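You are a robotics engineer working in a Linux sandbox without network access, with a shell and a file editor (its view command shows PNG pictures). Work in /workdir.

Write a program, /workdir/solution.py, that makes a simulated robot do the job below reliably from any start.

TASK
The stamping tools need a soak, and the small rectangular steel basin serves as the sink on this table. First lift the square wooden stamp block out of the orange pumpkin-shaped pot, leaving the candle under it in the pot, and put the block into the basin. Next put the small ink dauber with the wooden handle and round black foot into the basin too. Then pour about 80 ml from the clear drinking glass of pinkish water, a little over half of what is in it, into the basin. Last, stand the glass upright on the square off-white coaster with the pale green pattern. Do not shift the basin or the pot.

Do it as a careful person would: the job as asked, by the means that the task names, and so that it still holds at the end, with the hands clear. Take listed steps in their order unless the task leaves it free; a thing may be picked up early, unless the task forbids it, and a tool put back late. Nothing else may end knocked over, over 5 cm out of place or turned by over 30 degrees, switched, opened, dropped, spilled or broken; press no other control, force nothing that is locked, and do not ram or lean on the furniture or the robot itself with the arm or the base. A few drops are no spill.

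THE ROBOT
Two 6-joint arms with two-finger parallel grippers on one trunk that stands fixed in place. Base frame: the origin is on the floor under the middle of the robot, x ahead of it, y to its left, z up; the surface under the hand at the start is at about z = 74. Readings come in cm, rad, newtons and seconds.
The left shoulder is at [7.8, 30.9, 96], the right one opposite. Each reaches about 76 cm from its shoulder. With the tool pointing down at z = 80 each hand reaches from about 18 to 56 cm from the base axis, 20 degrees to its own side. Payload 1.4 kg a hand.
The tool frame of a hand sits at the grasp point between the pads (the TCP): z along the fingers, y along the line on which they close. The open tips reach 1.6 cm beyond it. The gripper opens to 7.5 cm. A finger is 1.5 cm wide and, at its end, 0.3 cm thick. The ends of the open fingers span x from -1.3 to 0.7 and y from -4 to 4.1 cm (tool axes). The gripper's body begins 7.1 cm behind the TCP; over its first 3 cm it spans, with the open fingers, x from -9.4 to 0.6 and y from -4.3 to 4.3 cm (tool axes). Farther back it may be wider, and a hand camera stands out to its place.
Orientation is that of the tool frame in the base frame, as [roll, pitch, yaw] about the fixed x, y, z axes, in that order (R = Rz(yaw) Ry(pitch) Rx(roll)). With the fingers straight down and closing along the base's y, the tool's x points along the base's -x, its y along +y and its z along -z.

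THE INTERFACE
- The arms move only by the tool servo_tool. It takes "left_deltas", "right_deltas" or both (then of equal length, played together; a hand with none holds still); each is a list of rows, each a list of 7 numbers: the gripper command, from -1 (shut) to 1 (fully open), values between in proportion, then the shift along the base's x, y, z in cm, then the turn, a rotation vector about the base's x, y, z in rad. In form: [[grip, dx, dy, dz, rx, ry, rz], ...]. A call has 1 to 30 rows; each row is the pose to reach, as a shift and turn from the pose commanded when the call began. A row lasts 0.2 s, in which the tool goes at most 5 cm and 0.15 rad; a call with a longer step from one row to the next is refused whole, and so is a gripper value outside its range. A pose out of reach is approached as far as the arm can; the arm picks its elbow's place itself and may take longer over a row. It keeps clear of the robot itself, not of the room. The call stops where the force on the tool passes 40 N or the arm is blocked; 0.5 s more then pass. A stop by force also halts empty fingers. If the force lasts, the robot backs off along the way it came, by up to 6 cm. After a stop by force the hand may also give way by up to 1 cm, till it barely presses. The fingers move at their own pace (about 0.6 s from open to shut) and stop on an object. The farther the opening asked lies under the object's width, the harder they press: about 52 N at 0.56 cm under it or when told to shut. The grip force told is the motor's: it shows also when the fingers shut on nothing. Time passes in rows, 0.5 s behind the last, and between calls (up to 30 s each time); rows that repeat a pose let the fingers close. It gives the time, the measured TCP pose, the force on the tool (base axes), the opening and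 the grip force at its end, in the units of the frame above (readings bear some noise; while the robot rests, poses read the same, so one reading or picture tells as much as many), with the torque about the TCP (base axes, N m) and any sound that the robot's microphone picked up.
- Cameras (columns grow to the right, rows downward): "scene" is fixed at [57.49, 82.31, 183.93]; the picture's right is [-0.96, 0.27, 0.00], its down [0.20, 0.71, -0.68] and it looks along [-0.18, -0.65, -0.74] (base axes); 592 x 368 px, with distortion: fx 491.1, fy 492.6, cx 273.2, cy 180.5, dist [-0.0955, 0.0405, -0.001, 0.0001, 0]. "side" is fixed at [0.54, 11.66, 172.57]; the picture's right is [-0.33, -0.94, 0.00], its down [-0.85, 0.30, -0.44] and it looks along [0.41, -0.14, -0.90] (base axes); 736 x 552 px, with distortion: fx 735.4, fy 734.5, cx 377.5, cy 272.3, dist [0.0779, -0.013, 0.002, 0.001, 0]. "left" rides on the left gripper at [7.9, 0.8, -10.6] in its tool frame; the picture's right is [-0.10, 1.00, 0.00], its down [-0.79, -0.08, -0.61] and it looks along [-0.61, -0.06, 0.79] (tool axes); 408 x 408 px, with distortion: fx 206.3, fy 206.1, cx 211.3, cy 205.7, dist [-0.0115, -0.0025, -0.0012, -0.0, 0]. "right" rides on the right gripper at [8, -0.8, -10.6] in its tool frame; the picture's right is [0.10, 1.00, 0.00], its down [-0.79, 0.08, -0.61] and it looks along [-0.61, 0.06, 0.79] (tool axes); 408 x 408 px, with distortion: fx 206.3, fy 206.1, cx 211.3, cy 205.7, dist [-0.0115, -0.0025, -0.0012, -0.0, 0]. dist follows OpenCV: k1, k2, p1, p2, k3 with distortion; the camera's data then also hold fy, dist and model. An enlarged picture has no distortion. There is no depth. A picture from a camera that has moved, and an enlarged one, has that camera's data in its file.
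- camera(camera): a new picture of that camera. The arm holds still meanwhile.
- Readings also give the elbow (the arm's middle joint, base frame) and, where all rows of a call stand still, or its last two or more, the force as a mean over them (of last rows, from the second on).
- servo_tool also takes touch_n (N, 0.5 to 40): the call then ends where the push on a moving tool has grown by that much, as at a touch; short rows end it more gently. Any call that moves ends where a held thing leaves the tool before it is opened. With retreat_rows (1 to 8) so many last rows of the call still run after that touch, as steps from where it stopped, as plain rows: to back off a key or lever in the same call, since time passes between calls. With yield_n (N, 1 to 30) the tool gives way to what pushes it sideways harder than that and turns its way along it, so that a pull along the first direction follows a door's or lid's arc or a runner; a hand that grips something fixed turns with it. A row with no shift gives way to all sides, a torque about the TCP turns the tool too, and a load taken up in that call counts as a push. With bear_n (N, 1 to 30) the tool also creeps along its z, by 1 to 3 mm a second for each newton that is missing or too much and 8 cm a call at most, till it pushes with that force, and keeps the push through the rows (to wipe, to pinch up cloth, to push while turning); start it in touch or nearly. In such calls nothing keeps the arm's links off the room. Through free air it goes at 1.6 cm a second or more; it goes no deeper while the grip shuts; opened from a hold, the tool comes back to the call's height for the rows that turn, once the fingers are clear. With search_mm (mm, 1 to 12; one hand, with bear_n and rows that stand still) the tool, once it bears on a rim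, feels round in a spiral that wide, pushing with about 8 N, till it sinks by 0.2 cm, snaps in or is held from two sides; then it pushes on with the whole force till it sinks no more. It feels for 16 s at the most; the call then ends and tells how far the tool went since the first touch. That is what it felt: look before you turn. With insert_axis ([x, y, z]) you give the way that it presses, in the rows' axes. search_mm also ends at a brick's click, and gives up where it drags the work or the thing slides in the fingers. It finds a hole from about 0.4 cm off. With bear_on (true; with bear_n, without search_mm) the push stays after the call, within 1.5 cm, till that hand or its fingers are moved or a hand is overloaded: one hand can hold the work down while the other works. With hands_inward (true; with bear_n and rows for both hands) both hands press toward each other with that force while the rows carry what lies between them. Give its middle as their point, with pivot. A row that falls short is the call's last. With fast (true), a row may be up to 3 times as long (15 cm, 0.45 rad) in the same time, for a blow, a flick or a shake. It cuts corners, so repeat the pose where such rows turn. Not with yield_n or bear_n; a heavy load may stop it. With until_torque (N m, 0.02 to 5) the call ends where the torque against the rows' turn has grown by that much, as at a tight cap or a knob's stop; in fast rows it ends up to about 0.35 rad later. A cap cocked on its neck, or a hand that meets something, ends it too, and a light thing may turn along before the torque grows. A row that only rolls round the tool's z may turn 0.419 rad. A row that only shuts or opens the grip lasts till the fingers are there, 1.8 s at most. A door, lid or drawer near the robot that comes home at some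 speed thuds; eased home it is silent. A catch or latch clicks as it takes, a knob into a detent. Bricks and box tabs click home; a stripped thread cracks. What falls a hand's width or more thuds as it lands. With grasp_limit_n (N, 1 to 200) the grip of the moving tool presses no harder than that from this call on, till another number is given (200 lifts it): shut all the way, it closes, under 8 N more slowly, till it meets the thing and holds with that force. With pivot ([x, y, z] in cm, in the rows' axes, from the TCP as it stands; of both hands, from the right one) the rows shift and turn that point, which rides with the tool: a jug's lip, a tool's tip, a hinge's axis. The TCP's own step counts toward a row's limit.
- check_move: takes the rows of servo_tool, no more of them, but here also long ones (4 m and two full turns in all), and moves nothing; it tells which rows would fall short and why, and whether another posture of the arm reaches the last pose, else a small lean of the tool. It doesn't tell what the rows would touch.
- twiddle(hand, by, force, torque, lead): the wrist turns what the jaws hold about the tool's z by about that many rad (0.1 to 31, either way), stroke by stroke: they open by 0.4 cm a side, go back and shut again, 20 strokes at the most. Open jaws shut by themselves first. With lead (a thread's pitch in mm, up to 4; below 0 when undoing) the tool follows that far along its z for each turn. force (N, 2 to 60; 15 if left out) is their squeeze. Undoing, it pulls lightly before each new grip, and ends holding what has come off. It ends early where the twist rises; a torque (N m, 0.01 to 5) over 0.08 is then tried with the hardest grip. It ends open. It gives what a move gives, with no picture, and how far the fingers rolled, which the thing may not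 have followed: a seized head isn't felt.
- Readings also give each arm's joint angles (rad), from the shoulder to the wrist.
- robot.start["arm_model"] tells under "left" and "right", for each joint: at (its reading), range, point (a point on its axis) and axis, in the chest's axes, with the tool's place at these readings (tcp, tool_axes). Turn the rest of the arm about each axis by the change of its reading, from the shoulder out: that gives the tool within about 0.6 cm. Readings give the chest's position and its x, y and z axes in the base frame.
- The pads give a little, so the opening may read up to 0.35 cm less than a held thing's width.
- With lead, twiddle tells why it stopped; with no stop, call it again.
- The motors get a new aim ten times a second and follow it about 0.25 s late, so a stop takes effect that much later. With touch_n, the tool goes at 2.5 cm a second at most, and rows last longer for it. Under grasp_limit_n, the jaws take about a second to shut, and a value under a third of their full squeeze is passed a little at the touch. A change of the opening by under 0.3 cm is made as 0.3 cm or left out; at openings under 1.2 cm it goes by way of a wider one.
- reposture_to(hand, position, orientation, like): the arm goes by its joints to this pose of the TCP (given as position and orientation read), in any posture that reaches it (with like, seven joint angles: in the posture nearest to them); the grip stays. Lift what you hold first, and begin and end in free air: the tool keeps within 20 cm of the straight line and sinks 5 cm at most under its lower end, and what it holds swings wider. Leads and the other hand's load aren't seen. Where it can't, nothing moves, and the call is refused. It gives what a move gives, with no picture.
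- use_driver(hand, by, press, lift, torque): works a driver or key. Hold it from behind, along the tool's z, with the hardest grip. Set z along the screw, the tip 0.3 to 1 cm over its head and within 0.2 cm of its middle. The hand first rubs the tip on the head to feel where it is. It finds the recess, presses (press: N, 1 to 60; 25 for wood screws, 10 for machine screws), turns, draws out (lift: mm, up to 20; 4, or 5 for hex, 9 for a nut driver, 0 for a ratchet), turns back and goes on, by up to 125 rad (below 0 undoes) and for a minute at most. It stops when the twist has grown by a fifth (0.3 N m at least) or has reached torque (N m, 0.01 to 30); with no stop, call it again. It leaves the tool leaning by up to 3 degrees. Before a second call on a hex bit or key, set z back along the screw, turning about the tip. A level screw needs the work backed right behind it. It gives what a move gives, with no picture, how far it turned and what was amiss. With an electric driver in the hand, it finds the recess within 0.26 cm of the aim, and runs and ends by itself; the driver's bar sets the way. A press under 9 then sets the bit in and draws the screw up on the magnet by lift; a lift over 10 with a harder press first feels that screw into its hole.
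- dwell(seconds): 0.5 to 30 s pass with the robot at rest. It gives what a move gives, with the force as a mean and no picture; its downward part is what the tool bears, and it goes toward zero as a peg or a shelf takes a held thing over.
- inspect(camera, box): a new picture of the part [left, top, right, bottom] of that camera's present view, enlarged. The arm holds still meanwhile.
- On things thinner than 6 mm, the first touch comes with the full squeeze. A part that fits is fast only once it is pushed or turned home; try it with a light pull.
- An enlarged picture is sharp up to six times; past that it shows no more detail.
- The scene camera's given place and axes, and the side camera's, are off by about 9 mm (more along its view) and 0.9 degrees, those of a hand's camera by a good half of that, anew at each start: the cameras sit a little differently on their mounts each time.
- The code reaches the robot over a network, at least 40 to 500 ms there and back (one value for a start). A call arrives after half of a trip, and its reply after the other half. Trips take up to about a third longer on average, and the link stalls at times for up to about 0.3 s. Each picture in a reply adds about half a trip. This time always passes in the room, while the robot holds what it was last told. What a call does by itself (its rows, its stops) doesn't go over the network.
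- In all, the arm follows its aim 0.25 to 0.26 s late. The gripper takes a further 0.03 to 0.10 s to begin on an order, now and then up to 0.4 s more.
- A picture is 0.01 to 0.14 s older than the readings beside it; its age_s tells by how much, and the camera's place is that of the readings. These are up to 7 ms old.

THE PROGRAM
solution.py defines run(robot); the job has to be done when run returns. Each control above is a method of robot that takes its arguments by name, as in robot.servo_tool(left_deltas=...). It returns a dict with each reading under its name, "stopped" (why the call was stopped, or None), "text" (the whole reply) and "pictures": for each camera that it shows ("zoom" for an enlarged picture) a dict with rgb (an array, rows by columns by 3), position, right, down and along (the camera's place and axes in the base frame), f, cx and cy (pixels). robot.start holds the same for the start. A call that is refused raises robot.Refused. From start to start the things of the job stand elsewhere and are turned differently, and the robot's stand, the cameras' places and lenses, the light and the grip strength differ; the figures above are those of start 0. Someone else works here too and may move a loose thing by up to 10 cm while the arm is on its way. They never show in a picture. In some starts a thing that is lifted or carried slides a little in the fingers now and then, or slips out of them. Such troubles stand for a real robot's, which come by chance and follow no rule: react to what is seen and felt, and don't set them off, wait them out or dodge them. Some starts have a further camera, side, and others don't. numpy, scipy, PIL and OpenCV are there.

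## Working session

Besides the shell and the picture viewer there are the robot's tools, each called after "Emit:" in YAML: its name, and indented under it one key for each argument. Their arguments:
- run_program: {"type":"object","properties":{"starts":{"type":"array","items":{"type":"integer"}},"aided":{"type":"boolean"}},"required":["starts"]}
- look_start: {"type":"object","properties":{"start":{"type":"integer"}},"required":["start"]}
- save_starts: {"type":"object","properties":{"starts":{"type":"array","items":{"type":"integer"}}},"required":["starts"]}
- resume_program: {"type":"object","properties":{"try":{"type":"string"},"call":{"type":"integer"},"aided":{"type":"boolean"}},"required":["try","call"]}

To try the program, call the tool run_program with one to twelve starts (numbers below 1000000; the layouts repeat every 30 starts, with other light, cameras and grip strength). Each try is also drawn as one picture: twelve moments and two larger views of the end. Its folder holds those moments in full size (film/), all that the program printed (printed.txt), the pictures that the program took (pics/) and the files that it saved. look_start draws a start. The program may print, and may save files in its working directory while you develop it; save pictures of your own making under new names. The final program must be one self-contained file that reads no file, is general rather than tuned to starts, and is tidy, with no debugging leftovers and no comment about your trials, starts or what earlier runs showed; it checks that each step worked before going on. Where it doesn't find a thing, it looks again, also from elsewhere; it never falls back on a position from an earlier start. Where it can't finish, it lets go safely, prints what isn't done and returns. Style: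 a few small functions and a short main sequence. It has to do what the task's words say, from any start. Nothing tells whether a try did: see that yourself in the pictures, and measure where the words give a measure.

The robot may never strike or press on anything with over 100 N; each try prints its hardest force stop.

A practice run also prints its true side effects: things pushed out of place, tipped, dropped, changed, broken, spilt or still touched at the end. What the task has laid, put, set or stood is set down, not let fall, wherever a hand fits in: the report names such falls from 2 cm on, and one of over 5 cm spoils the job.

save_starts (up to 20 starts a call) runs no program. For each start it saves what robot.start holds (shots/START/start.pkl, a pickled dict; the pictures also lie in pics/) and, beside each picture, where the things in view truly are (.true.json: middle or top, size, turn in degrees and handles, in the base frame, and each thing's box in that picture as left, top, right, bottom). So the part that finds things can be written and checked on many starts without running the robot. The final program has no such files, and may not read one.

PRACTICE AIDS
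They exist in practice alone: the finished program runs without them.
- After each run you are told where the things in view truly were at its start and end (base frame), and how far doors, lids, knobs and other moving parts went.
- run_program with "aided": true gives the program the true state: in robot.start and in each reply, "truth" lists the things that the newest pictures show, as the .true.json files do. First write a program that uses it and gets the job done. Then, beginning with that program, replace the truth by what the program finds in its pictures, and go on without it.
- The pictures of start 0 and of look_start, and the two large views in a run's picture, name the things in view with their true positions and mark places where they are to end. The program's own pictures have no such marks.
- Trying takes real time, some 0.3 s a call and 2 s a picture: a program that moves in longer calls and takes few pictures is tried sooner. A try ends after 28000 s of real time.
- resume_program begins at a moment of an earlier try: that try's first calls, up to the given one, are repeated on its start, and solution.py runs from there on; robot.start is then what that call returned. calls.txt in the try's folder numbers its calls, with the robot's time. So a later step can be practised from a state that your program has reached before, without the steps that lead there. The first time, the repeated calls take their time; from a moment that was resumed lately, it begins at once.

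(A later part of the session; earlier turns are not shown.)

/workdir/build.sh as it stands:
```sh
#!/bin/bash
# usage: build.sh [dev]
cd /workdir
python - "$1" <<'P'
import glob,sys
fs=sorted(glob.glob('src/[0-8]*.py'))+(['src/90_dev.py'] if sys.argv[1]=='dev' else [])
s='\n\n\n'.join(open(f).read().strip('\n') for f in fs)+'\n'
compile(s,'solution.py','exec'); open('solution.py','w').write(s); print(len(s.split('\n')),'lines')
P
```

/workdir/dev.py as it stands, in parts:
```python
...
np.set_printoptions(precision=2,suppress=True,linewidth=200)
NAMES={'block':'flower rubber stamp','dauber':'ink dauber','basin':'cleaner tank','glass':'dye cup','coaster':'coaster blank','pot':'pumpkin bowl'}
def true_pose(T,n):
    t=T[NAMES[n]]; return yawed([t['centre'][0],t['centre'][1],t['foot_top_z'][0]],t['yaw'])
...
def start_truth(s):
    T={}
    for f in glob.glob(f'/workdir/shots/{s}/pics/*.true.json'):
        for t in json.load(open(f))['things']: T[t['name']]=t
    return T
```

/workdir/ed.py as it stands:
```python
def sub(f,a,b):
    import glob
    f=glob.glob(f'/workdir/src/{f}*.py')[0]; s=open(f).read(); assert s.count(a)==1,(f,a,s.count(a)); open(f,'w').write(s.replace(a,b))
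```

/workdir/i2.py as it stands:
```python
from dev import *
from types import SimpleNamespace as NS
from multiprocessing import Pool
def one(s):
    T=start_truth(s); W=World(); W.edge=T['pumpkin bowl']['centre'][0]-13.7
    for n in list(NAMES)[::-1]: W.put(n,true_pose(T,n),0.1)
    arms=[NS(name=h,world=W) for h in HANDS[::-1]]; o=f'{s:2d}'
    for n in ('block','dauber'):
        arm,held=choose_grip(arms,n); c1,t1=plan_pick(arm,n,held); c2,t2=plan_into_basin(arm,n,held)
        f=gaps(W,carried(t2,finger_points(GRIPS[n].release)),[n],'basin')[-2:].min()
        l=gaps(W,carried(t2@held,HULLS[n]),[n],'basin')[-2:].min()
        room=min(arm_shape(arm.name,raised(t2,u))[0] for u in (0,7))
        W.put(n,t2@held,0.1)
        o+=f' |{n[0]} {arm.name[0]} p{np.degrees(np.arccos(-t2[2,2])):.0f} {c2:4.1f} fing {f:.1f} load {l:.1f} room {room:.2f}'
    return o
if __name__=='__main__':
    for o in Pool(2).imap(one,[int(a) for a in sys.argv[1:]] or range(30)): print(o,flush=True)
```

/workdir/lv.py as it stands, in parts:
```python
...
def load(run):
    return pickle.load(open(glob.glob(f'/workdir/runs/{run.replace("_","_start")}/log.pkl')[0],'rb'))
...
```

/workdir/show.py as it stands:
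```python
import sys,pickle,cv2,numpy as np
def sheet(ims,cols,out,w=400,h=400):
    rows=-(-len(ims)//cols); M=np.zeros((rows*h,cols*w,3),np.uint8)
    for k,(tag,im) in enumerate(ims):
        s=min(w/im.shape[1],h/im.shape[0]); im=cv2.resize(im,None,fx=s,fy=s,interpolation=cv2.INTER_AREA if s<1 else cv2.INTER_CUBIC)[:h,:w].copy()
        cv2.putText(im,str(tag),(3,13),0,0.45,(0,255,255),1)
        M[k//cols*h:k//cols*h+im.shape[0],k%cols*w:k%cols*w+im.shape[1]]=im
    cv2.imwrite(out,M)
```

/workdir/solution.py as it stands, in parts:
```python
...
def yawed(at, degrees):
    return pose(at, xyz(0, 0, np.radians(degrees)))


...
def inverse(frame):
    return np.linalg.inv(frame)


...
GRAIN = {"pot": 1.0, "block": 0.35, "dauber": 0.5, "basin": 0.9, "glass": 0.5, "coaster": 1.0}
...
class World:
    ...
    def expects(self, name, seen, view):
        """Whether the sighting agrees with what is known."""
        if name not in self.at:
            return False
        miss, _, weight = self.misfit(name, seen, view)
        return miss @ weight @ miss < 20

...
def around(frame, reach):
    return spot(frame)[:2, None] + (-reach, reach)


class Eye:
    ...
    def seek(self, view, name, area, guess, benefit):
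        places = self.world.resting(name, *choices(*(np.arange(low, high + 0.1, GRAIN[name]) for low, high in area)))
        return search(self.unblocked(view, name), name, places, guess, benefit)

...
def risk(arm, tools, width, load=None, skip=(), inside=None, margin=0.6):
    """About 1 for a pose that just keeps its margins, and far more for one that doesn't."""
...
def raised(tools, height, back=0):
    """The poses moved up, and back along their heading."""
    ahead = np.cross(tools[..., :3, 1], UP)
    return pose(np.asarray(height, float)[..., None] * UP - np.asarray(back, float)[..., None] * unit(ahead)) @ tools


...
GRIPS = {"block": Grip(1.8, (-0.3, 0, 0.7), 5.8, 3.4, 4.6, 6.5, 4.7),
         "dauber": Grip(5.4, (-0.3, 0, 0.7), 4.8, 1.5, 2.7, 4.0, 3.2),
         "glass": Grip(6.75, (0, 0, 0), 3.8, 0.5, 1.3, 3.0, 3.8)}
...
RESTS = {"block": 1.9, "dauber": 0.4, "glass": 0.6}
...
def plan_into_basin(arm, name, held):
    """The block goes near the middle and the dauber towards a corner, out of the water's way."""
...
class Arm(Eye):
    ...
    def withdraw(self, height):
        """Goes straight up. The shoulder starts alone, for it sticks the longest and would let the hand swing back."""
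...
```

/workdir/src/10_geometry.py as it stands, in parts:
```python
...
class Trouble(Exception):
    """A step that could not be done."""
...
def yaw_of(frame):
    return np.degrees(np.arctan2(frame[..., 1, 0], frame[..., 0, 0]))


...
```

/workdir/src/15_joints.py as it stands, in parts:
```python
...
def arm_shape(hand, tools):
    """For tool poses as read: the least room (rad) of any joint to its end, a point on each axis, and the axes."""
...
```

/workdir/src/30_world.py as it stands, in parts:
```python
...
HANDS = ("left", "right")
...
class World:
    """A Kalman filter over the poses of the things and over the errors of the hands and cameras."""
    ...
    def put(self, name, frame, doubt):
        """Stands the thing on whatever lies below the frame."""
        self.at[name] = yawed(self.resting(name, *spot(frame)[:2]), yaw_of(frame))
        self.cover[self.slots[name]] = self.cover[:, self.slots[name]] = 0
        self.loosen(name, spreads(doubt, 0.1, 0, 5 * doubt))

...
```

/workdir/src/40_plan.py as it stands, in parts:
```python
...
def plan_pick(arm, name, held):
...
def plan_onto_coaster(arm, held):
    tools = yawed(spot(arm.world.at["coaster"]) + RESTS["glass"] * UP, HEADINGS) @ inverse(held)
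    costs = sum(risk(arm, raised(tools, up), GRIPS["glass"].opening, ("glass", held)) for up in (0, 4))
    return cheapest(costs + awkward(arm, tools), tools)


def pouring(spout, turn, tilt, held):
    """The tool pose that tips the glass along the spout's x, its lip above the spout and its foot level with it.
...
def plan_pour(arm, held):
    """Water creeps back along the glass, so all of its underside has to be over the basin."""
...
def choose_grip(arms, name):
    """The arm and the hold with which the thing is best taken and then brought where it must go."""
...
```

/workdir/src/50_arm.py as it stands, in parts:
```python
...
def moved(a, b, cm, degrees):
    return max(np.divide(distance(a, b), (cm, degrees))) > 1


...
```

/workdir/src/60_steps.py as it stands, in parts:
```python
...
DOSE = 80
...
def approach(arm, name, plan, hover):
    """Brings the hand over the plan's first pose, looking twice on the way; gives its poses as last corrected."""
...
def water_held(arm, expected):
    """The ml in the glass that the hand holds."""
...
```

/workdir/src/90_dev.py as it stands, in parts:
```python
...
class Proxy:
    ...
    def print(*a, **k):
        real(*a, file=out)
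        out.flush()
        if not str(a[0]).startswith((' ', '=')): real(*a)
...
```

View /workdir/v/a.png

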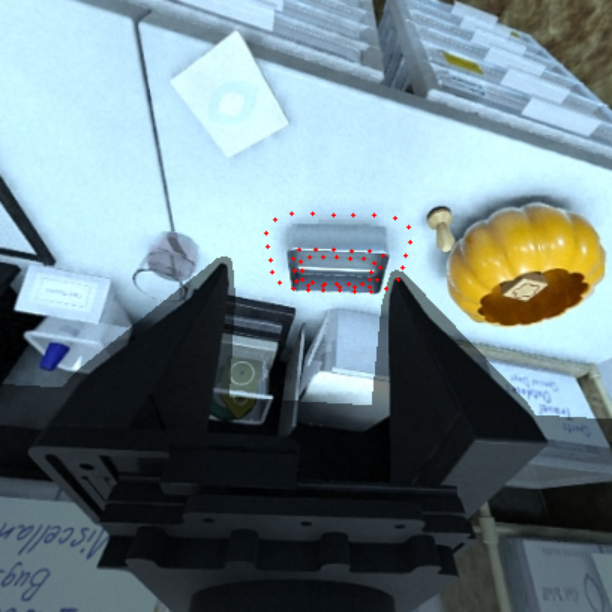

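```bash
cd /workdir && python - <<'E'
from ed import sub
sub('30','''        benefit = 0.8 * self.world.expects(name, frame, view)
        frame, score = self.seek(close, name, around(frame, 2.5), frame, benefit)
''','''        reach, benefit = (2.5, 0.8) if self.world.expects(name, frame, view) else (7 * GRAIN[name], 0)
        frame, score = self.seek(close, name, around(frame, reach), frame, benefit)
''')
sub('40','''HOVER = 4.0
''','''# How high the hand waits over a grip, and how high above the table a load waits over the basin.
HOVER, OVER_BASIN = 4.0, 8.0
''')
sub('40','''    tools, width = yawed(at, heading) @ inverse(held), GRIPS[name].most
    costs = sum(risk(arm, raised(tools, up), width, (name, held), inside="basin") for up in (0, 7))
''','''    tools, width, hover = yawed(at, heading) @ inverse(held), GRIPS[name].most, OVER_BASIN - RESTS[name]
    costs = sum(risk(arm, raised(tools, up), width, (name, held), inside="basin") for up in (0, hover))
''')
sub('60','''lambda: plan_into_basin(arm, *arm.load), 7.5))''','''lambda: plan_into_basin(arm, *arm.load), OVER_BASIN - RESTS[name]))''')
sub('60','''    arm.withdraw(5 if name == "glass" else 8)
''','''    arm.withdraw(5.5)
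''')
E
./build.sh; awk 'length>120' solution.py; python i2.py 5 6 8 13 15 17 18 19 21 22 24 26
```

```text
1383 lines
 5 |b l p30  0.7 fing 1.0 load 2.2 room 0.13 |d r p30  1.0 fing 1.1 load 1.3 room 0.46
 6 |b r p40  1.7 fing 0.5 load 1.5 room 0.87 |d r p45  1.0 fing 0.9 load 1.4 room 0.97
 8 |b r p40  2.3 fing 0.4 load 2.0 room 0.13 |d r p40  2.1 fing 0.5 load 0.6 room 0.52
13 |b l p35  1.1 fing 0.8 load 1.1 room 0.12 |d r p30  0.7 fing 1.5 load 1.3 room 0.44
15 |b l p35  1.2 fing 0.8 load 1.4 room 0.16 |d r p45  1.0 fing 1.1 load 1.3 room 0.48
17 |b l p35  1.2 fing 0.7 load 1.0 room 0.14 |d r p35  1.7 fing 1.2 load 1.3 room 0.69
18 |b l p20  0.6 fing 1.0 load 1.2 room 0.18 |d l p35  0.8 fing 1.2 load 1.3 room 0.26
19 |b r p45  2.0 fing 0.4 load 2.3 room 0.33 |d r p45  1.1 fing 0.9 load 1.3 room 0.23
21 |b l p35  1.6 fing 0.7 load 1.6 room 0.09 |d r p40  0.9 fing 1.2 load 1.3 room 0.62
22 |b l p40  6.4 fing 0.2 load 1.4 room 0.11 |d r p45  1.2 fing 0.8 load 1.3 room 0.20
24 |b l p35  0.7 fing 0.8 load 2.1 room 0.19 |d r p40  1.3 fing 1.1 load 2.0 room 0.34
26 |b l p40  2.6 fing 0.5 load 1.0 room 0.10 |d r p45  0.8 fing 1.4 load 1.3 room 0.50
```

```bash
cd /workdir && cat > i7.py <<'E'
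from dev import *
from types import SimpleNamespace as NS
from multiprocessing import Pool
def stretch(hand,t):
    _,p,_=arm_shape(hand,t); return np.linalg.norm(p[3]-p[1])
def one(s):
    T=start_truth(s); W=World(); W.edge=T['pumpkin bowl']['centre'][0]-13.7
    for n in list(NAMES)[::-1]: W.put(n,true_pose(T,n),0.1)
    arms=[NS(name=h,world=W) for h in HANDS[::-1]]; o=f'{s:2d}'
    for n in ('block','dauber'):
        arm,held=choose_grip(arms,n); c1,t1=plan_pick(arm,n,held); c2,t2=plan_into_basin(arm,n,held)
        o+=f' |{n[0]} {arm.name[0]} {stretch(arm.name,raised(t1,max(4,GRIPS[n].lift))):.1f} {stretch(arm.name,raised(t2,OVER_BASIN-RESTS[n])):.1f}'
        W.put(n,t2@held,0.1)
    arm,held=choose_grip(arms,'glass'); c1,t1=plan_pick(arm,'glass',held); c2,t2,sp=plan_pour(arm,held); turn=yaw_of(t2@held)-yaw_of(sp); c3,t3=plan_onto_coaster(arm,held)
    P=[pouring(sp,turn,t,held) for t in (0,30,52,69)]
    o+=f' |g {arm.name[0]} p{np.degrees(np.arccos(-t1[2,2])):.0f} pick {c1:.1f} {stretch(arm.name,raised(t1,4)):.1f} pour {c2:.1f} '+' '.join('%.1f'%stretch(arm.name,p) for p in P)+' risk '+' '.join('%.1f'%risk(arm,p,1,('glass',held),margin=0.9) for p in P)
    return o
if __name__=='__main__':
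    for o in Pool(2).imap(one,[int(a) for a in sys.argv[1:]] or range(30)): print(o,flush=True)
E
python i7.py; awk '/== approach basin/{n++} n>=3' runs/024_start119/log.txt | grep -v take | cut -c1-175 | head -24
```

```text
 0 |b l 36.0 49.0 |d r 37.0 43.1 |g r p20 pick 0.4 42.5 pour 1.7 48.3 37.3 28.3 22.7 risk 0.1 0.0 0.0 0.0
 1 |b l 36.0 47.0 |d r 38.6 47.3 |g r p30 pick 0.0 35.9 pour 2.2 46.6 40.3 35.0 33.5 risk 0.1 0.0 0.1 0.3
 2 |b l 33.0 48.7 |d r 32.4 48.4 |g r p60 pick 0.3 41.8 pour 1.5 44.3 42.3 40.6 39.9 risk 0.0 0.0 0.0 0.0
 3 |b l 35.7 48.4 |d r 27.0 41.2 |g r p20 pick 0.4 45.4 pour 1.6 46.8 40.5 35.1 31.2 risk 0.0 0.0 0.0 0.0
 4 |b l 29.9 46.1 |d l 33.5 43.5 |g r p45 pick 0.4 47.9 pour 2.9 48.9 39.9 34.4 32.6 risk 0.2 0.1 0.2 0.4
 5 |b l 33.8 49.0 |d r 34.8 45.5 |g r p45 pick 0.0 30.4 pour 3.1 41.0 32.8 26.9 24.4 risk 0.9 0.0 0.1 0.4
 6 |b r 48.5 40.2 |d r 24.6 38.8 |g r p50 pick 0.0 32.6 pour 2.7 41.2 38.8 36.6 35.8 risk 0.0 0.2 0.0 0.0
 7 |b l 31.8 48.7 |d r 27.6 39.9 |g r p40 pick 0.4 48.0 pour 2.1 42.8 39.4 36.2 34.7 risk 0.0 0.1 0.0 0.0
 8 |b r 48.5 49.0 |d r 30.4 44.7 |g r p50 pick 0.0 29.5 pour 2.4 44.3 38.3 33.8 31.6 risk 0.3 0.1 0.2 0.2
 9 |b l 32.0 48.9 |d r 26.0 44.9 |g r p35 pick 0.4 44.2 pour 1.4 46.4 39.7 34.3 31.5 risk 0.1 0.0 0.0 0.0
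10 |b l 36.0 47.6 |d r 42.5 44.6 |g r p20 pick 0.4 45.3 pour 2.1 45.1 34.7 26.5 22.6 risk 0.1 0.0 0.2 0.1
11 |b l 38.0 46.7 |d l 39.1 46.8 |g r p60 pick 0.1 38.9 pour 3.4 39.8 33.1 28.4 26.4 risk 0.0 0.0 0.2 0.7
12 |b l 37.0 42.9 |d l 30.1 42.9 |g r p35 pick 0.7 47.8 pour 3.2 48.8 40.1 34.3 32.4 risk 0.1 0.0 0.2 0.3
13 |b l 34.0 49.1 |d r 46.7 45.7 |g r p45 pick 1.0 47.8 pour 1.6 44.9 43.7 42.2 41.0 risk 0.0 0.0 0.0 0.0
14 |b l 34.0 45.7 |d l 38.5 46.6 |g r p45 pick 0.0 35.9 pour 3.6 44.2 38.5 34.8 34.4 risk 0.0 0.0 0.2 0.5
15 |b l 29.9 48.7 |d r 30.2 45.2 |g r p65 pick 0.0 34.0 pour 11.3 40.9 34.9 31.2 30.0 risk 5.0 1.1 0.8 2.8
16 |b l 37.0 42.5 |d l 40.7 43.2 |g r p40 pick 0.4 45.3 pour 2.5 48.7 39.9 34.1 32.0 risk 0.2 0.0 0.2 0.2
17 |b l 31.8 48.9 |d r 28.7 42.7 |g r p55 pick 0.0 26.2 pour 2.2 38.0 30.9 25.7 23.3 risk 0.2 0.0 0.1 0.3
18 |b l 40.2 48.4 |d l 33.1 47.9 |g r p35 pick 0.2 44.2 pour 1.8 48.3 43.9 40.0 38.4 risk 0.1 0.0 0.0 0.0
19 |b r 50.6 46.7 |d r 33.8 48.2 |g r p50 pick 0.0 36.9 pour 3.2 49.1 42.2 37.7 36.2 risk 0.3 0.1 0.3 0.3
20 |b l 36.0 49.2 |d r 29.3 46.4 |g r p40 pick 0.4 47.3 pour 1.7 47.4 42.8 39.0 37.4 risk 0.0 0.1 0.0 0.0
21 |b l 29.9 49.5 |d r 37.4 43.5 |g r p50 pick 0.1 36.7 pour 2.0 44.5 41.1 38.3 37.2 risk 0.0 0.0 0.0 0.0
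22 |b l 27.9 49.3 |d r 28.9 48.6 |g l p60 pick 0.6 49.5 pour 3.1 41.5 39.6 37.9 37.1 risk 0.0 0.1 0.1 0.2
23 |b l 38.0 38.4 |d r 38.1 43.5 |g r p20 pick 0.4 47.6 pour 1.7 45.3 38.6 32.9 28.7 risk 0.0 0.0 0.1 0.0
24 |b l 35.6 48.3 |d r 28.2 46.9 |g r p60 pick 0.9 48.9 pour 4.4 44.0 38.0 33.9 32.2 risk 0.2 0.0 0.2 0.2
25 |b l 33.0 46.7 |d r 38.2 45.2 |g r p35 pick 0.7 48.8 pour 1.5 45.9 42.2 38.7 36.3 risk 0.0 0.0 0.0 0.0
26 |b l 33.6 49.4 |d r 32.6 45.0 |g r p55 pick 0.5 48.8 pour 1.5 39.9 40.8 40.7 40.7 risk 0.0 0.0 0.0 0.0
27 |b l 39.3 48.8 |d l 39.7 48.1 |g r p35 pick 0.0 40.2 pour 2.7 48.8 39.4 33.1 31.0 risk 0.2 0.0 0.2 0.3
28 |b l 29.9 48.2 |d l 44.0 46.6 |g r p45 pick 0.5 48.6 pour 2.4 48.6 39.5 33.3 30.4 risk 0.4 0.1 0.2 0.1
29 |b l 37.2 48.8 |d l 37.3 45.7 |g r p55 pick 0.6 43.6 pour 6.0 49.1 40.4 35.1 33.2 risk 0.2 0.0 0.2 0.4
== approach basin cpu 45
  133 t261 r 36 ( 52.3  -2.6  93.5 h  17 p 39) -> ( 52.7  -2.1  96.0 h  21 p 40) d[0.33 0.54 2.47] w0.61 F[-8. -6. -7.] fix[ 0.3 -0.6  0.6  1.1 -1.7  0.8] 
  134 t263 r  2 ( 52.3  -2.6  93.5 h  17 p 39) -> ( 52.3  -2.7  92.8 h  17 p 38) d[-0.08 -0.05 -0.74] w0.61 F[-2.  0. -3.] fix[ 0.3 -0.6  0.6  1.1 -1.7  0.8] 
     136 held glass ( 51.2  -6.7  85.1 y  62 t 13) 
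     136 r   dauber  0.46 ( 59.5   6.5  74.3 y-147 t  1) 
     136 r   basin   0.53 ( 56.9   2.9  74.0 y  45 t  2) 
     136 r   basin   0.40 ( 57.0   3.0  74.0 y  45 t  2) 
     137 r Z basin   0.57 ( 57.1   3.0  74.0 y  45 t  2) 
     136 r   block   0.28 ( 56.7   2.5  74.1 y -42 t  0) 
     136 r   block   0.28 ( 56.8   2.6  74.0 y -41 t  0) 
     138 r Z block   0.56 ( 56.3   2.4  74.5 y -40 t  2) 
  139 t274 r 19 ( 55.4   7.8  90.9 h  17 p 50) -> ( 55.2   7.1  90.6 h  18 p 49) d[-0.25 -0.66 -0.29] w0.54 F[-9. -9. -5.] fix[-0.  -0.4  0.7  0.7 -0.9  1.1] 
     141 held glass ( 55.7   3.6  82.6 y  62 t  1) 
     141 r   basin   0.16 ( 55.2   4.5  73.8 y-151 t  1) 
== water_held  cpu 50
     144 held glass ( 55.7   3.7  82.7 y  62 t  1) 
     145 fit 0.80 moved 2.46 12.8 rim [-0.43 -3.7  -0.39] pitch 37.4 roll -3.6 ( 58.0   4.2  82.4 y  63 t 12) 
water 140 (0.80)
== tip  cpu 51
   !! 146 | right hand out of reach, approached as far as the arm can: row 3 (row 3: the arm is stretched; short by 0.4 cm and 0.07 rad)
  146 t284 r  3 ( 54.8   7.8  91.3 h  19 p 38) -> ( 54.9   7.6  90.2 h  18 p 41) d[ 0.1  -0.17 -1.05] w0.54 F[ 3.  2. -3.] fix[-0.  -0.4  0.6  0.9 -0.8  1.1] 
   !! 147 | right hand out of reach, approached as far as the arm can: row 1 (row 1: the arm is stretched; short by 0.8 cm and 0.035 rad)
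  147 t285 r  4 ( 54.8   7.8  92.6 h  19 p 44) -> ( 54.8   8.1  90.6 h  19 p 41) d[ 0.09  0.26 -1.96] w0.54 F[ 2.  1. -5.] fix[-0.  -0.4  0.6  0.9 -0.9  1.2] 
  148 t287 r  7 ( 54.7   7.4  93.5 h  21 p 54) -> ( 54.7   6.9  93.1 h  18 p 53) d[ 0.   -0.49 -0.4 ] w0.54 F[ 3.  3. -4.] fix[-0.1 -0.4  0.8  0.7 -1.4  1.1] 
```

```bash
cd /workdir && sed -n 100,122p runs/026_start317/calls.txt | tr '\n' ';'; echo; cat runs/026_start317/printed.txt; ls runs/026_start317/pics | sed -n 30,75p | tr '\n' ' '; echo; awk '/== close_on glass/{p=1} p' runs/027_start317/log.txt | grep -v -e take -e held | sed 's/fix\[.*//' | cut -c1-150 | head -20
```

```text
100 208.6 s dwell;101 209.1 s camera;102 209.8 s inspect;103 212.2 s servo_tool;104 213.9 s servo_tool;105 215.3 s servo_tool;106 217.0 s dwell;107 217.5 s camera;108 218.1 s inspect;109 220.5 s servo_tool;110 221.8 s servo_tool;111 223.2 s servo_tool;112 224.6 s servo_tool;113 226.0 s servo_tool;114 227.7 s dwell;115 228.2 s camera;116 228.8 s inspect;117 232.6 s servo_tool;118 235.5 s servo_tool;119 237.4 s servo_tool;120 249.9 s servo_tool;121 251.6 s dwell;122 252.1 s camera;
Setback: the glass slipped out of the fingers
Setback: the glass is not where it was
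Done, with 85 ml poured.
025_zoom.png 026_zoom.json 026_zoom.png 031_left.json 031_left.png 045_left.json 045_left.png 046_zoom.json 046_zoom.png 050_left.json 050_left.png 067_left.json 067_left.png 068_zoom.json 068_zoom.png 069_zoom.json 069_zoom.png 072_left.json 072_left.png 078_right.json 078_right.png 079_zoom.json 079_zoom.png 082_right.json 082_right.png 095_right.json 095_right.png 096_zoom.json 096_zoom.png 100_right.json 100_right.png 114_right.json 114_right.png 115_zoom.json 115_zoom.png 116_zoom.json 116_zoom.png 119_right.json 119_right.png 123_right.json 123_right.png 124_zoom.json 124_zoom.png 127_right.json 127_right.png 128_zoom.json 
== close_on glass cpu 46
  101 t208 r  2 ( 49.0 -19.9  87.0 h  11 p 46) -> ( 49.0 -19.9  86.9 h  11 p 46) d[-0.04 -0.02 -0.09] w3.80 F[ 0. -1.  2.] 
  102 t209 r  4 ( 49.1 -19.7  83.9 h  10 p 45) -> ( 49.3 -19.8  84.0 h  10 p 45) d[ 0.14 -0.09  0.11] w3.80 F[-1. -1.  2.] 
  103 t211 r  3 ( 49.1 -19.7  82.1 h  10 p 45) -> ( 49.2 -19.6  82.2 h  10 p 45) d[0.11 0.12 0.03] w3.80 F[1. 1. 1.] 
     106 fit 0.65 moved 0.09 2.1 rim [-0.66 -3.52 -1.06] pitch 43.3 roll 1.1 ( 49.8 -23.2  74.1 y 165 t  2) true( 49.9 -23.9  74.0 y 138 t  0)
  107 t216 r  2 ( 49.2 -19.7  82.1 h  10 p 45) -> ( 49.3 -19.8  82.2 h  10 p 45) d[ 0.04 -0.13  0.05] w0.64 F[-1. -1.  2.] 
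  108 t218 r  2 ( 49.3 -19.8  84.0 h  10 p 45) -> ( 48.6 -20.0  82.4 h  10 p 43) d[-0.65 -0.14 -1.59] w0.62 F[-0. -1. -5.] 
  109 t219 r  2 ( 49.3 -19.8  84.2 h  10 p 45) -> ( 47.8 -20.0  82.6 h  10 p 41) d[-1.46 -0.2  -1.55] w0.62 F[ 0. -0. -8.] 
  110 t221 r  3 ( 49.3 -19.8  84.4 h  10 p 45) -> ( 48.8 -19.7  83.8 h  10 p 43) d[-0.44  0.15 -0.63] w0.62 F[ 0.  0. -8.] 
  111 t222 r  2 ( 49.3 -19.8  85.6 h  10 p 45) -> ( 49.6 -19.7  85.6 h  10 p 45) d[ 0.29  0.17 -0.02] w0.62 F[ 0.  0. -6.] 
     114 fit 0.69 moved 0.45 3.8 rim [-0.78 -3.66 -0.89] pitch 46.0 roll -3.8 ( 49.9 -22.7  77.6 y 165 t  4) true( 50.1 -23.5  76.9 y 136 t  3)
== approach basin cpu 47
  115 t232 r 20 ( 41.3  -9.2  95.5 h -32 p 35) -> ( 42.9  -8.6  97.8 h -32 p 39) d[1.55 0.53 2.23] w0.57 F[-1. -2. -5.] 
  116 t233 r  2 ( 41.3  -9.2  95.5 h -32 p 35) -> ( 41.4  -9.2  94.8 h -32 p 36) d[ 0.05  0.02 -0.72] w0.57 F[ 2.  3. -5.] 
     118 r   dauber  0.28 ( 49.4  -9.3  74.2 y 160 t  2) true( 47.1  -8.5  74.4 y  55 t  0)
     118 r   basin   0.64 ( 51.1  -9.8  73.8 y-179 t  2) true( 51.6 -10.3  74.0 y-179 t  0)
     118 r   basin   0.63 ( 51.1  -9.8  73.8 y-179 t  2) true( 51.6 -10.3  74.0 y-179 t  0)
     119 r Z basin   0.73 ( 51.2  -9.8  73.8 y-179 t  1) true( 51.6 -10.3  74.0 y-179 t  0)
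     118 r   block   0.13 ( 50.4 -10.7  74.5 y -59 t  2) true( 50.1 -11.1  75.0 y -58 t  3)
     118 r   block   0.13 ( 50.4 -10.7  74.5 y -59 t  2) true( 50.1 -11.1  75.0 y -58 t  3)
```

```bash
cd /workdir && ls runs/026_start317/pics | grep png | tr '\n' ' '; cat > solution.py <<'E'
import numpy as np
def run(robot):
    def show(tag,o):
        t=[t for t in o.get('truth',[]) if t['name']=='dye cup']
        print(tag, o.get('clock'), o.get('right_position'), o.get('right_width'), o.get('right_grasp_force'), o.get('right_ft_force'), t and (t[0]['centre'], t[0].get('tilt')), o.get('stopped'))
    show('d',robot.dwell(seconds=0.5))
    for k in range(7):
        show(k,robot.servo_tool(right_deltas=[[-1,-0.15*s,0.1*s,0.4*s,0,0,0] for s in (1,2,3)]))
E
```

```text
000_left.png 000_right.png 000_scene.png 000_side.png 005_right.png 007_right.png 008_zoom.png 010_zoom.png 011_zoom.png 012_zoom.png 013_zoom.png 019_left.png 020_zoom.png 024_left.png 025_zoom.png 026_zoom.png 031_left.png 045_left.png 046_zoom.png 050_left.png 067_left.png 068_zoom.png 069_zoom.png 072_left.png 078_right.png 079_zoom.png 082_right.png 095_right.png 096_zoom.png 100_right.png 114_right.png 115_zoom.png 116_zoom.png 119_right.png 123_right.png 124_zoom.png 127_right.png 128_zoom.png 134_right.png 135_zoom.png 143_right.png 144_zoom.png 152_right.png 153_zoom.png 157_right.png 158_zoom.png 161_right.png 162_zoom.png 168_right.png 169_zoom.png 176_right.png 177_zoom.png 182_right.png 183_zoom.png 188_right.png 191_right.png 192_zoom.png 206_right.png 207_zoom.png 222_right.png 223_zoom.png 227_right.png 228_zoom.png 232_right.png 234_right.png 235_zoom.png 248_right.png 249_zoom.png 251_right.png 
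```

Emit:
resume_program:
  try: "026_start317"
  call: 116
  aided: true

```text
start 317: the program ran to its end; ended at 241 s after 8 calls; force stops 0; side effects: spilled 5 ml or g; something was spilt; picture: runs/033_start317/film.png
truly, at the start (base frame, cm): flower rubber stamp middle [42.0, 15.0, 82.7], turned 0.0 degrees; cleaner tank middle [51.7, -10.3, 77.0], turned -179.0 degrees; ink dauber middle [38.9, -7.7, 77.5], turned 87.0 degrees; dye cup middle [49.9, -23.9, 78.6], turned 138.0 degrees; coaster blank middle [33.4, -34.4, 74.3], turned -72.0 degrees; pumpkin bowl middle [42.0, 15.0, 79.8], turned 0.0 degrees; pillar candle middle [42.0, 15.0, 78.0], turned 0.0 degrees; folder wallet middle [63.8, -6.2, 116.7], turned -90.0 degrees; stamp set middle [64.8, -32.4, 119.1], turned -90.0 degrees; note block middle [67.8, 2.0, 81.1], turned -90.0 degrees
truly, at the end (base frame, cm): flower rubber stamp middle [50.0, -10.9, 76.3], turned -62.0 degrees; cleaner tank middle [51.7, -10.3, 77.0], turned -179.0 degrees; ink dauber middle [54.5, -9.4, 77.9], turned 64.0 degrees; dye cup middle [50.6, -26.3, 78.6], turned 162.0 degrees; coaster blank middle [33.4, -34.4, 74.3], turned -72.0 degrees; stamp set middle [64.8, -32.4, 119.1], turned -90.0 degrees; right paper tower top drawer middle [45.7, -30.3, 61.2], slid to 0.0 (shut 0.0, open 27.0); folder wallet middle [63.8, -6.2, 116.7], turned -90.0 degrees; tape runner middle [83.5, -22.0, 88.8], turned -90.0 degrees; stamp set middle [64.8, -45.2, 119.1], turned -90.0 degrees; note block middle [67.8, 2.0, 81.1], turned -90.0 degrees; tape tub middle [86.5, -24.0, 87.3], turned -90.0 degrees; magnetic platform middle [82.5, -24.0, 75.1], turned -90.0 degrees; pumpkin bowl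 middle [42.0, 15.0, 79.8], turned 0.0 degrees; animal stamps bin middle [78.8, -38.8, 119.8], turned -90.0 degrees; masking tape roll middle [88.3, -23.7, 88.3], turned -90.0 degrees
truly, parts that move: left paper tower top drawer slides from 0 (shut) to 270 (open) mm: 0 at the start, 0 to 0 on the way, 0 at the end; left paper tower fifth drawer slides from 0 (shut) to 270 (open) mm: 0 at the start, 0 to 0 on the way, 0 at the end; right paper tower top drawer slides from 0 (shut) to 270 (open) mm: 0 at the start, 0 to 0 on the way, 0 at the end; right paper tower sixth drawer slides from 0 (shut) to 270 (open) mm: 0 at the start, 0 to 0 on the way, 0 at the end; right paper tower fifth drawer slides from 0 (shut) to 270 (open) mm: 0 at the start, 0 to 0 on the way, 0 at the end
d 230.5 [50.34, -27.53, 86.09] 0.75 58.1 [1.3, 0.4, -6.3] ([50.4, -24.2, 81.7], 3) None
0 232.1 [50.04, -27.38, 87.36] 0.75 58.4 [1.1, 0.1, -7.5] ([50.1, -24.2, 82.9], 3) None
1 233.7 [50.13, -27.03, 89.45] 0.0 0.1 [0.4, -0.5, -4.1] ([50.6, -26.9, 79.2], 10) None
2 234.9 [50.78, -27.0, 90.3] 0.0 44.2 [0.2, 0.0, -0.5] ([50.6, -26.3, 78.6], 0) stopped in row 1 (right hand): the held thing left the tool; the commanded pose is now the measured one
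3 236.5 [50.36, -26.73, 91.03] 0.0 44.1 [2.1, -0.9, -3.8] ([50.6, -26.3, 78.6], 0) None
4 238.1 [49.88, -26.46, 92.15] 0.0 44.5 [0.5, -0.4, -2.3] ([50.6, -26.3, 78.6], 0) None
5 239.6 [49.38, -26.2, 93.4] 0.0 44.1 [-0.5, -0.5, -2.1] ([50.6, -26.3, 78.6], 0) None
6 241.2 [48.95, -25.87, 94.63] 0.0 44.8 [0.4, -0.3, -2.7] ([50.6, -26.3, 78.6], 0) None
```

```bash
cd /workdir && for f in $(grep -l -e Setback runs/01[4-9]*/printed.txt runs/02*/printed.txt); do echo "$(echo $f | cut -d/ -f2): $(grep -c -e INJECT -e SHIFT $f) | $(grep Setback $f | cut -c10-60 | tr '\n' ';')"; done; ls runs | grep -c -E '^0(1[4-9]|2[0-7])'
```

```text
014_start12: 0 | the glass slipped out of the fingers;
014_start15: 0 | the right arm was stopped: stopped in row 12 (right;
014_start16: 0 | the fingers missed the block;the fingers missed the block;the dauber doesn't show in the basin;the dauber doesn't show in the basin;the dauber doesn't show in the basin;the dauber doesn't show in the basin;the dauber doesn't show in the basin;
015_start22: 0 | stopped in row 1 (left hand): the arm was blocked; ;
016_start16: 0 | the glass slid in the fingers and has to be taken a;
017_start0: 1 | the block slipped out of the fingers;the block doesn't show in the basin;the block doesn't show in the basin;the block doesn't show in the basin;the block doesn't show in the basin;
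017_start1: 1 | the block slipped out of the fingers;the block is not to be found;the block is not to be found;the block is not to be found;the block is not to be found;
017_start26: 2 | the block slipped out of the fingers;the dauber slipped out of the fingers;
017_start27: 2 | the block slipped out of the fingers;the dauber slipped out of the fingers;
017_start28: 2 | the block slipped out of the fingers;the dauber slipped out of the fingers;
018_start31: 5 | the block is not where it was;the basin is not where it was;the dauber is not where it was;the glass is not where it was;
018_start33: 5 | the block is not where it was;the basin is not where it was;the dauber is not where it was;the glass is not where it was;
018_start35: 5 | the block is not where it was;the basin is not where it was;the fingers missed the dauber;the glass is not where it was;the basin is not where it was;
018_start37: 5 | the block is not where it was;the basin is not where it was;the dauber is not where it was;the glass is not where it was;
019_start31: 3 | the dauber is not where it was;the glass is not where it was;the coaster is not where it was;
019_start33: 4 | the block is not where it was;the dauber is not where it was;the glass is not where it was;the coaster is not where it was;
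019_start35: 4 | the basin is not where it was;the dauber is not where it was;the glass is not where it was;the coaster is not where it was;the glass doesn't show on the coaster;
019_start37: 1 | the block slipped out of the fingers;not found: block;not found: block;not found: block;not found: block;not found: block;
020_start48: 0 | the glass doesn't show on the coaster;
026_start310: 0 | too little water comes out;
026_start313: 0 | the basin is not where it was;
026_start317: 0 | the glass slipped out of the fingers;the glass is not where it was;
027_start313: 0 | the basin is not where it was;
77
```

```bash
cd /workdir && python - <<'E'
from ed import sub
sub('60','''    _, spout = approach(arm, "basin", lambda: plan_pour(arm, arm.load[1]), 0)
    world.water = water_held(arm, world.water or 1.75 * DOSE)
''','''    held = arm.load[1]
    _, spout = approach(arm, "basin", lambda: plan_pour(arm, held), 0)
    world.water = water_held(arm, world.water or 1.75 * DOSE)
    if moved(held, arm.load[1], 2, 10):
        raise Trouble("the glass has swung in the fingers, so the pour is planned anew")
''')
E
./build.sh dev
```

```text
1559 lines
```

Emit:
run_program:
  starts: [310,313,119,52,56]
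  aided: true

```text
start 310: the program ran to its end; ended at 290 s after 189 calls; force stops 0; side effects: none; picture: runs/034_start310/film.png
truly, at the start (base frame, cm): flower rubber stamp middle [42.0, 20.0, 82.7], turned 0.0 degrees; cleaner tank middle [45.5, -4.9, 77.0], turned -155.0 degrees; ink dauber middle [38.3, 7.0, 77.5], turned 75.0 degrees; dye cup middle [56.2, -31.7, 78.6], turned 53.0 degrees; coaster blank middle [39.8, -30.0, 74.3], turned -49.0 degrees; pumpkin bowl middle [42.0, 20.0, 79.8], turned 0.0 degrees; pillar candle middle [42.0, 20.0, 78.0], turned 0.0 degrees; stamp set middle [64.8, -27.4, 119.1], turned -90.0 degrees; stamp set middle [64.8, -40.2, 119.1], turned -90.0 degrees; folder wallet middle [63.8, -1.2, 116.7], turned -90.0 degrees; right paper tower top drawer middle [45.7, -25.3, 61.2], slid to 0.0 (shut 0.0, open 27.0)
truly, at the end (base frame, cm): flower rubber stamp middle [43.2, -8.1, 77.0], turned -43.0 degrees; cleaner tank middle [45.5, -4.9, 77.0], turned -155.0 degrees; ink dauber middle [48.0, -2.1, 77.9], turned 32.0 degrees; dye cup middle [40.1, -30.1, 79.2], turned 78.0 degrees; coaster blank middle [39.8, -30.0, 74.3], turned -49.0 degrees; pumpkin bowl middle [42.0, 20.0, 79.8], turned 0.0 degrees; pillar candle middle [42.0, 20.0, 78.0], turned 0.0 degrees; stamp set middle [64.8, -40.2, 119.1], turned -90.0 degrees; stamp set middle [64.8, -27.4, 119.1], turned -90.0 degrees
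truly, parts that move: right paper tower top drawer slides from 0 (shut) to 270 (open) mm: 0 at the start, 0 to 0 on the way, 0 at the end; left paper tower top drawer slides from 0 (shut) to 270 (open) mm: 0 at the start, 0 to 0 on the way, 0 at the end; left paper tower fifth drawer slides from 0 (shut) to 270 (open) mm: 0 at the start, 0 to 0 on the way, 0 at the end; right paper tower sixth drawer slides from 0 (shut) to 270 (open) mm: 0 at the start, 0 to 0 on the way, 0 at the end; right paper tower fifth drawer slides from 0 (shut) to 270 (open) mm: 0 at the start, 0 to 0 on the way, 0 at the end; stamping platform lid turns from 0 (shut) to 125 (open) degrees: -0 at the start, -0 to -0 on the way, -0 at the end
water 133 (0.95)
tilt 64.0 -> 63.5
water 79 (1.01)
tilt 68.9 -> 69.1
water 54 (0.90)
Done, with 79 ml poured.
end clock 290 cpu 53 mem 316 widths [3.92, 2.16, 0.56]

start 313: the program ran to its end; ended at 286 s after 197 calls; force stops 0; side effects: none; picture: runs/034_start313/film.png
truly, at the start (base frame, cm): flower rubber stamp middle [47.0, 20.0, 82.7], turned 0.0 degrees; cleaner tank middle [55.8, -4.8, 77.0], turned 104.0 degrees; ink dauber middle [45.4, 7.5, 77.5], turned -93.0 degrees; dye cup middle [63.9, -31.3, 78.6], turned -62.0 degrees; coaster blank middle [38.2, -22.5, 74.3], turned 42.0 degrees; pumpkin bowl middle [47.0, 20.0, 79.8], turned 0.0 degrees; pillar candle middle [47.0, 20.0, 78.0], turned 0.0 degrees; folder wallet middle [68.8, -1.2, 116.7], turned -90.0 degrees
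truly, at the end (base frame, cm): flower rubber stamp middle [54.7, -3.4, 76.9], turned -13.0 degrees; cleaner tank middle [55.8, -4.8, 77.0], turned 104.0 degrees; ink dauber middle [55.5, -8.6, 77.9], turned -161.0 degrees; dye cup middle [39.0, -22.3, 79.2], turned -79.0 degrees; coaster blank middle [38.2, -22.5, 74.3], turned 42.0 degrees; pumpkin bowl middle [47.0, 20.0, 79.8], turned 0.0 degrees; pillar candle middle [47.0, 20.0, 78.0], turned 0.0 degrees
truly, parts that move: left paper tower top drawer slides from 0 (shut) to 270 (open) mm: 0 at the start, 0 to 0 on the way, 0 at the end; left paper tower fifth drawer slides from 0 (shut) to 270 (open) mm: 0 at the start, 0 to 0 on the way, 0 at the end; right paper tower top drawer slides from 0 (shut) to 270 (open) mm: 0 at the start, 0 to 0 on the way, 0 at the end; right paper tower sixth drawer slides from 0 (shut) to 270 (open) mm: 0 at the start, 0 to 0 on the way, 0 at the end; left paper tower fourth drawer slides from 0 (shut) to 270 (open) mm: 0 at the start, 0 to 0 on the way, 0 at the end; right paper tower fifth drawer slides from 0 (shut) to 270 (open) mm: 0 at the start, 0 to 0 on the way, 0 at the end
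water 136 (0.94)
tilt 63.3 -> 63.3
water 76 (1.03)
tilt 67.4 -> 67.2
water 55 (1.05)
Done, with 81 ml poured.
end clock 286 cpu 57 mem 316 widths [3.91, 2.23, 0.71, 0.64, 0.59]

start 119: the program ran to its end; ended at 684 s after 291 calls; force stops 0; side effects: dye cup tipped; spilled 139 ml or g; dye cup was dropped, not set down; something was spilt; picture: runs/034_start119/film.png
truly, at the start (base frame, cm): flower rubber stamp middle [47.0, 25.0, 82.7], turned 0.0 degrees; cleaner tank middle [55.9, 3.5, 77.0], turned -134.0 degrees; ink dauber middle [35.7, -8.7, 77.5], turned -91.0 degrees; dye cup middle [66.3, -14.7, 78.6], turned -4.0 degrees; coaster blank middle [41.4, -19.8, 74.3], turned -142.0 degrees; pumpkin bowl middle [47.0, 25.0, 79.8], turned 0.0 degrees; pillar candle middle [47.0, 25.0, 78.0], turned 0.0 degrees
truly, at the end (base frame, cm): flower rubber stamp middle [54.4, 2.5, 76.3], turned -31.0 degrees; cleaner tank middle [55.9, 3.5, 77.0], turned -134.0 degrees; ink dauber middle [57.6, 7.1, 77.9], turned -58.0 degrees; dye cup middle [53.3, -11.0, 77.8], turned -84.0 degrees; coaster blank middle [41.4, -19.8, 74.3], turned -142.0 degrees; pumpkin bowl middle [47.0, 25.0, 79.8], turned 0.0 degrees; pillar candle middle [47.0, 25.0, 78.0], turned 0.0 degrees
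truly, parts that move: right paper tower top drawer slides from 0 (shut) to 270 (open) mm: 0 at the start, 0 to 0 on the way, 0 at the end; left paper tower top drawer slides from 0 (shut) to 270 (open) mm: 0 at the start, 0 to 0 on the way, 0 at the end; left paper tower fifth drawer slides from 0 (shut) to 270 (open) mm: 0 at the start, 0 to 0 on the way, 0 at the end; right paper tower sixth drawer slides from 0 (shut) to 270 (open) mm: 0 at the start, 0 to 0 on the way, 0 at the end; right paper tower fifth drawer slides from 0 (shut) to 270 (open) mm: 0 at the start, 0 to 0 on the way, 0 at the end
water 138 (0.92)
Setback: the glass has swung in the fingers, so the pour is planned anew
Setback: the glass slipped out of the fingers
Setback: not found: glass
Setback: not found: glass
Setback: not found: glass
Setback: not found: glass
Not done: the pouring, the glass onto the coaster.
end clock 684 cpu 155 mem 317 widths [3.91, 2.18, 0.88, 0.41, 0.27]

start 52: the program ran to its end; ended at 288 s after 182 calls; force stops 0; side effects: none; picture: runs/034_start52/film.png
truly, at the start (base frame, cm): flower rubber stamp middle [42.0, 20.0, 82.7], turned 0.0 degrees; cleaner tank middle [59.2, 2.6, 77.0], turned -90.0 degrees; ink dauber middle [35.1, 3.5, 77.5], turned 49.0 degrees; dye cup middle [57.8, -16.9, 78.6], turned -132.0 degrees; coaster blank middle [39.3, -21.7, 74.3], turned -127.0 degrees; pumpkin bowl middle [42.0, 20.0, 79.8], turned 0.0 degrees; pillar candle middle [42.0, 20.0, 78.0], turned 0.0 degrees; folder wallet middle [63.8, -1.2, 116.7], turned -90.0 degrees; stamp set middle [64.8, -27.4, 119.1], turned -90.0 degrees; note block middle [67.8, 7.0, 81.1], turned -90.0 degrees; left paper tower top drawer middle [45.8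, 19.3, 60.2], slid to 0.0 (shut 0.0, open 27.0); right paper tower top drawer middle [45.7, -25.3, 61.2], slid to 0.0 (shut 0.0, open 27.0)
truly, at the end (base frame, cm): flower rubber stamp middle [58.3, 2.5, 76.3], turned -90.0 degrees; cleaner tank middle [59.2, 2.6, 77.0], turned -90.0 degrees; ink dauber middle [57.2, -1.7, 77.9], turned 84.0 degrees; dye cup middle [58.4, -17.3, 78.6], turned -117.0 degrees; coaster blank middle [39.3, -21.7, 74.3], turned -127.0 degrees; pumpkin bowl middle [42.0, 20.0, 79.8], turned 0.0 degrees; pillar candle middle [42.0, 20.0, 78.0], turned 0.0 degrees; stamp set middle [64.8, -40.2, 119.1], turned -90.0 degrees
truly, parts that move: left paper tower top drawer slides from 0 (shut) to 270 (open) mm: 0 at the start, 0 to 0 on the way, 0 at the end; right paper tower top drawer slides from 0 (shut) to 270 (open) mm: 0 at the start, 0 to 0 on the way, 0 at the end; left paper tower fifth drawer slides from 0 (shut) to 270 (open) mm: 0 at the start, 0 to 0 on the way, 0 at the end; right paper tower sixth drawer slides from 0 (shut) to 270 (open) mm: 0 at the start, 0 to 0 on the way, 0 at the end; left paper tower fourth drawer slides from 0 (shut) to 270 (open) mm: 0 at the start, 0 to 0 on the way, 0 at the end
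Setback: the hand can't get at the basin
Setback: the hand can't get at the basin
Setback: the hand can't get at the basin
Setback: the hand can't get at the basin
Setback: the hand can't get at the basin
Setback: the hand can't get at the basin
Not done: the pouring, the glass onto the coaster.
end clock 288 cpu 71 mem 261 widths [3.94, 2.21, 0.84, 0.6]

start 56: the program ran to its end; ended at 339 s after 193 calls; force stops 0; side effects: none; picture: runs/034_start56/film.png
truly, at the start (base frame, cm): flower rubber stamp middle [47.0, 15.0, 82.7], turned 0.0 degrees; cleaner tank middle [57.2, -6.1, 77.0], turned 154.0 degrees; ink dauber middle [44.3, -0.6, 77.5], turned -166.0 degrees; dye cup middle [66.0, -22.1, 78.6], turned -86.0 degrees; coaster blank middle [41.3, -22.8, 74.3], turned 170.0 degrees; pumpkin bowl middle [47.0, 15.0, 79.8], turned 0.0 degrees; pillar candle middle [47.0, 15.0, 78.0], turned 0.0 degrees
truly, at the end (base frame, cm): flower rubber stamp middle [54.2, -3.9, 76.9], turned 6.0 degrees; cleaner tank middle [57.2, -6.1, 77.0], turned 154.0 degrees; ink dauber middle [61.2, -6.6, 77.9], turned -173.0 degrees; dye cup middle [42.0, -22.5, 79.2], turned -103.0 degrees; coaster blank middle [41.3, -22.8, 74.3], turned 170.0 degrees; pumpkin bowl middle [47.0, 15.0, 79.8], turned 0.0 degrees; pillar candle middle [47.0, 15.0, 78.0], turned 0.0 degrees
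truly, parts that move: left paper tower top drawer slides from 0 (shut) to 270 (open) mm: 0 at the start, 0 to 0 on the way, 0 at the end; left paper tower fifth drawer slides from 0 (shut) to 270 (open) mm: 0 at the start, 0 to 0 on the way, 0 at the end; right paper tower top drawer slides from 0 (shut) to 270 (open) mm: 0 at the start, 0 to 0 on the way, 0 at the end; right paper tower sixth drawer slides from 0 (shut) to 270 (open) mm: 0 at the start, 0 to 0 on the way, 0 at the end
water 146 (0.82)
tilt 61.1 -> 61.1
water 91 (0.90)
tilt 66.0 -> 65.9
water 66 (0.76)
Done, with 80 ml poured.
end clock 339 cpu 57 mem 315 widths [3.92, 2.2, 0.68, 0.62]
```

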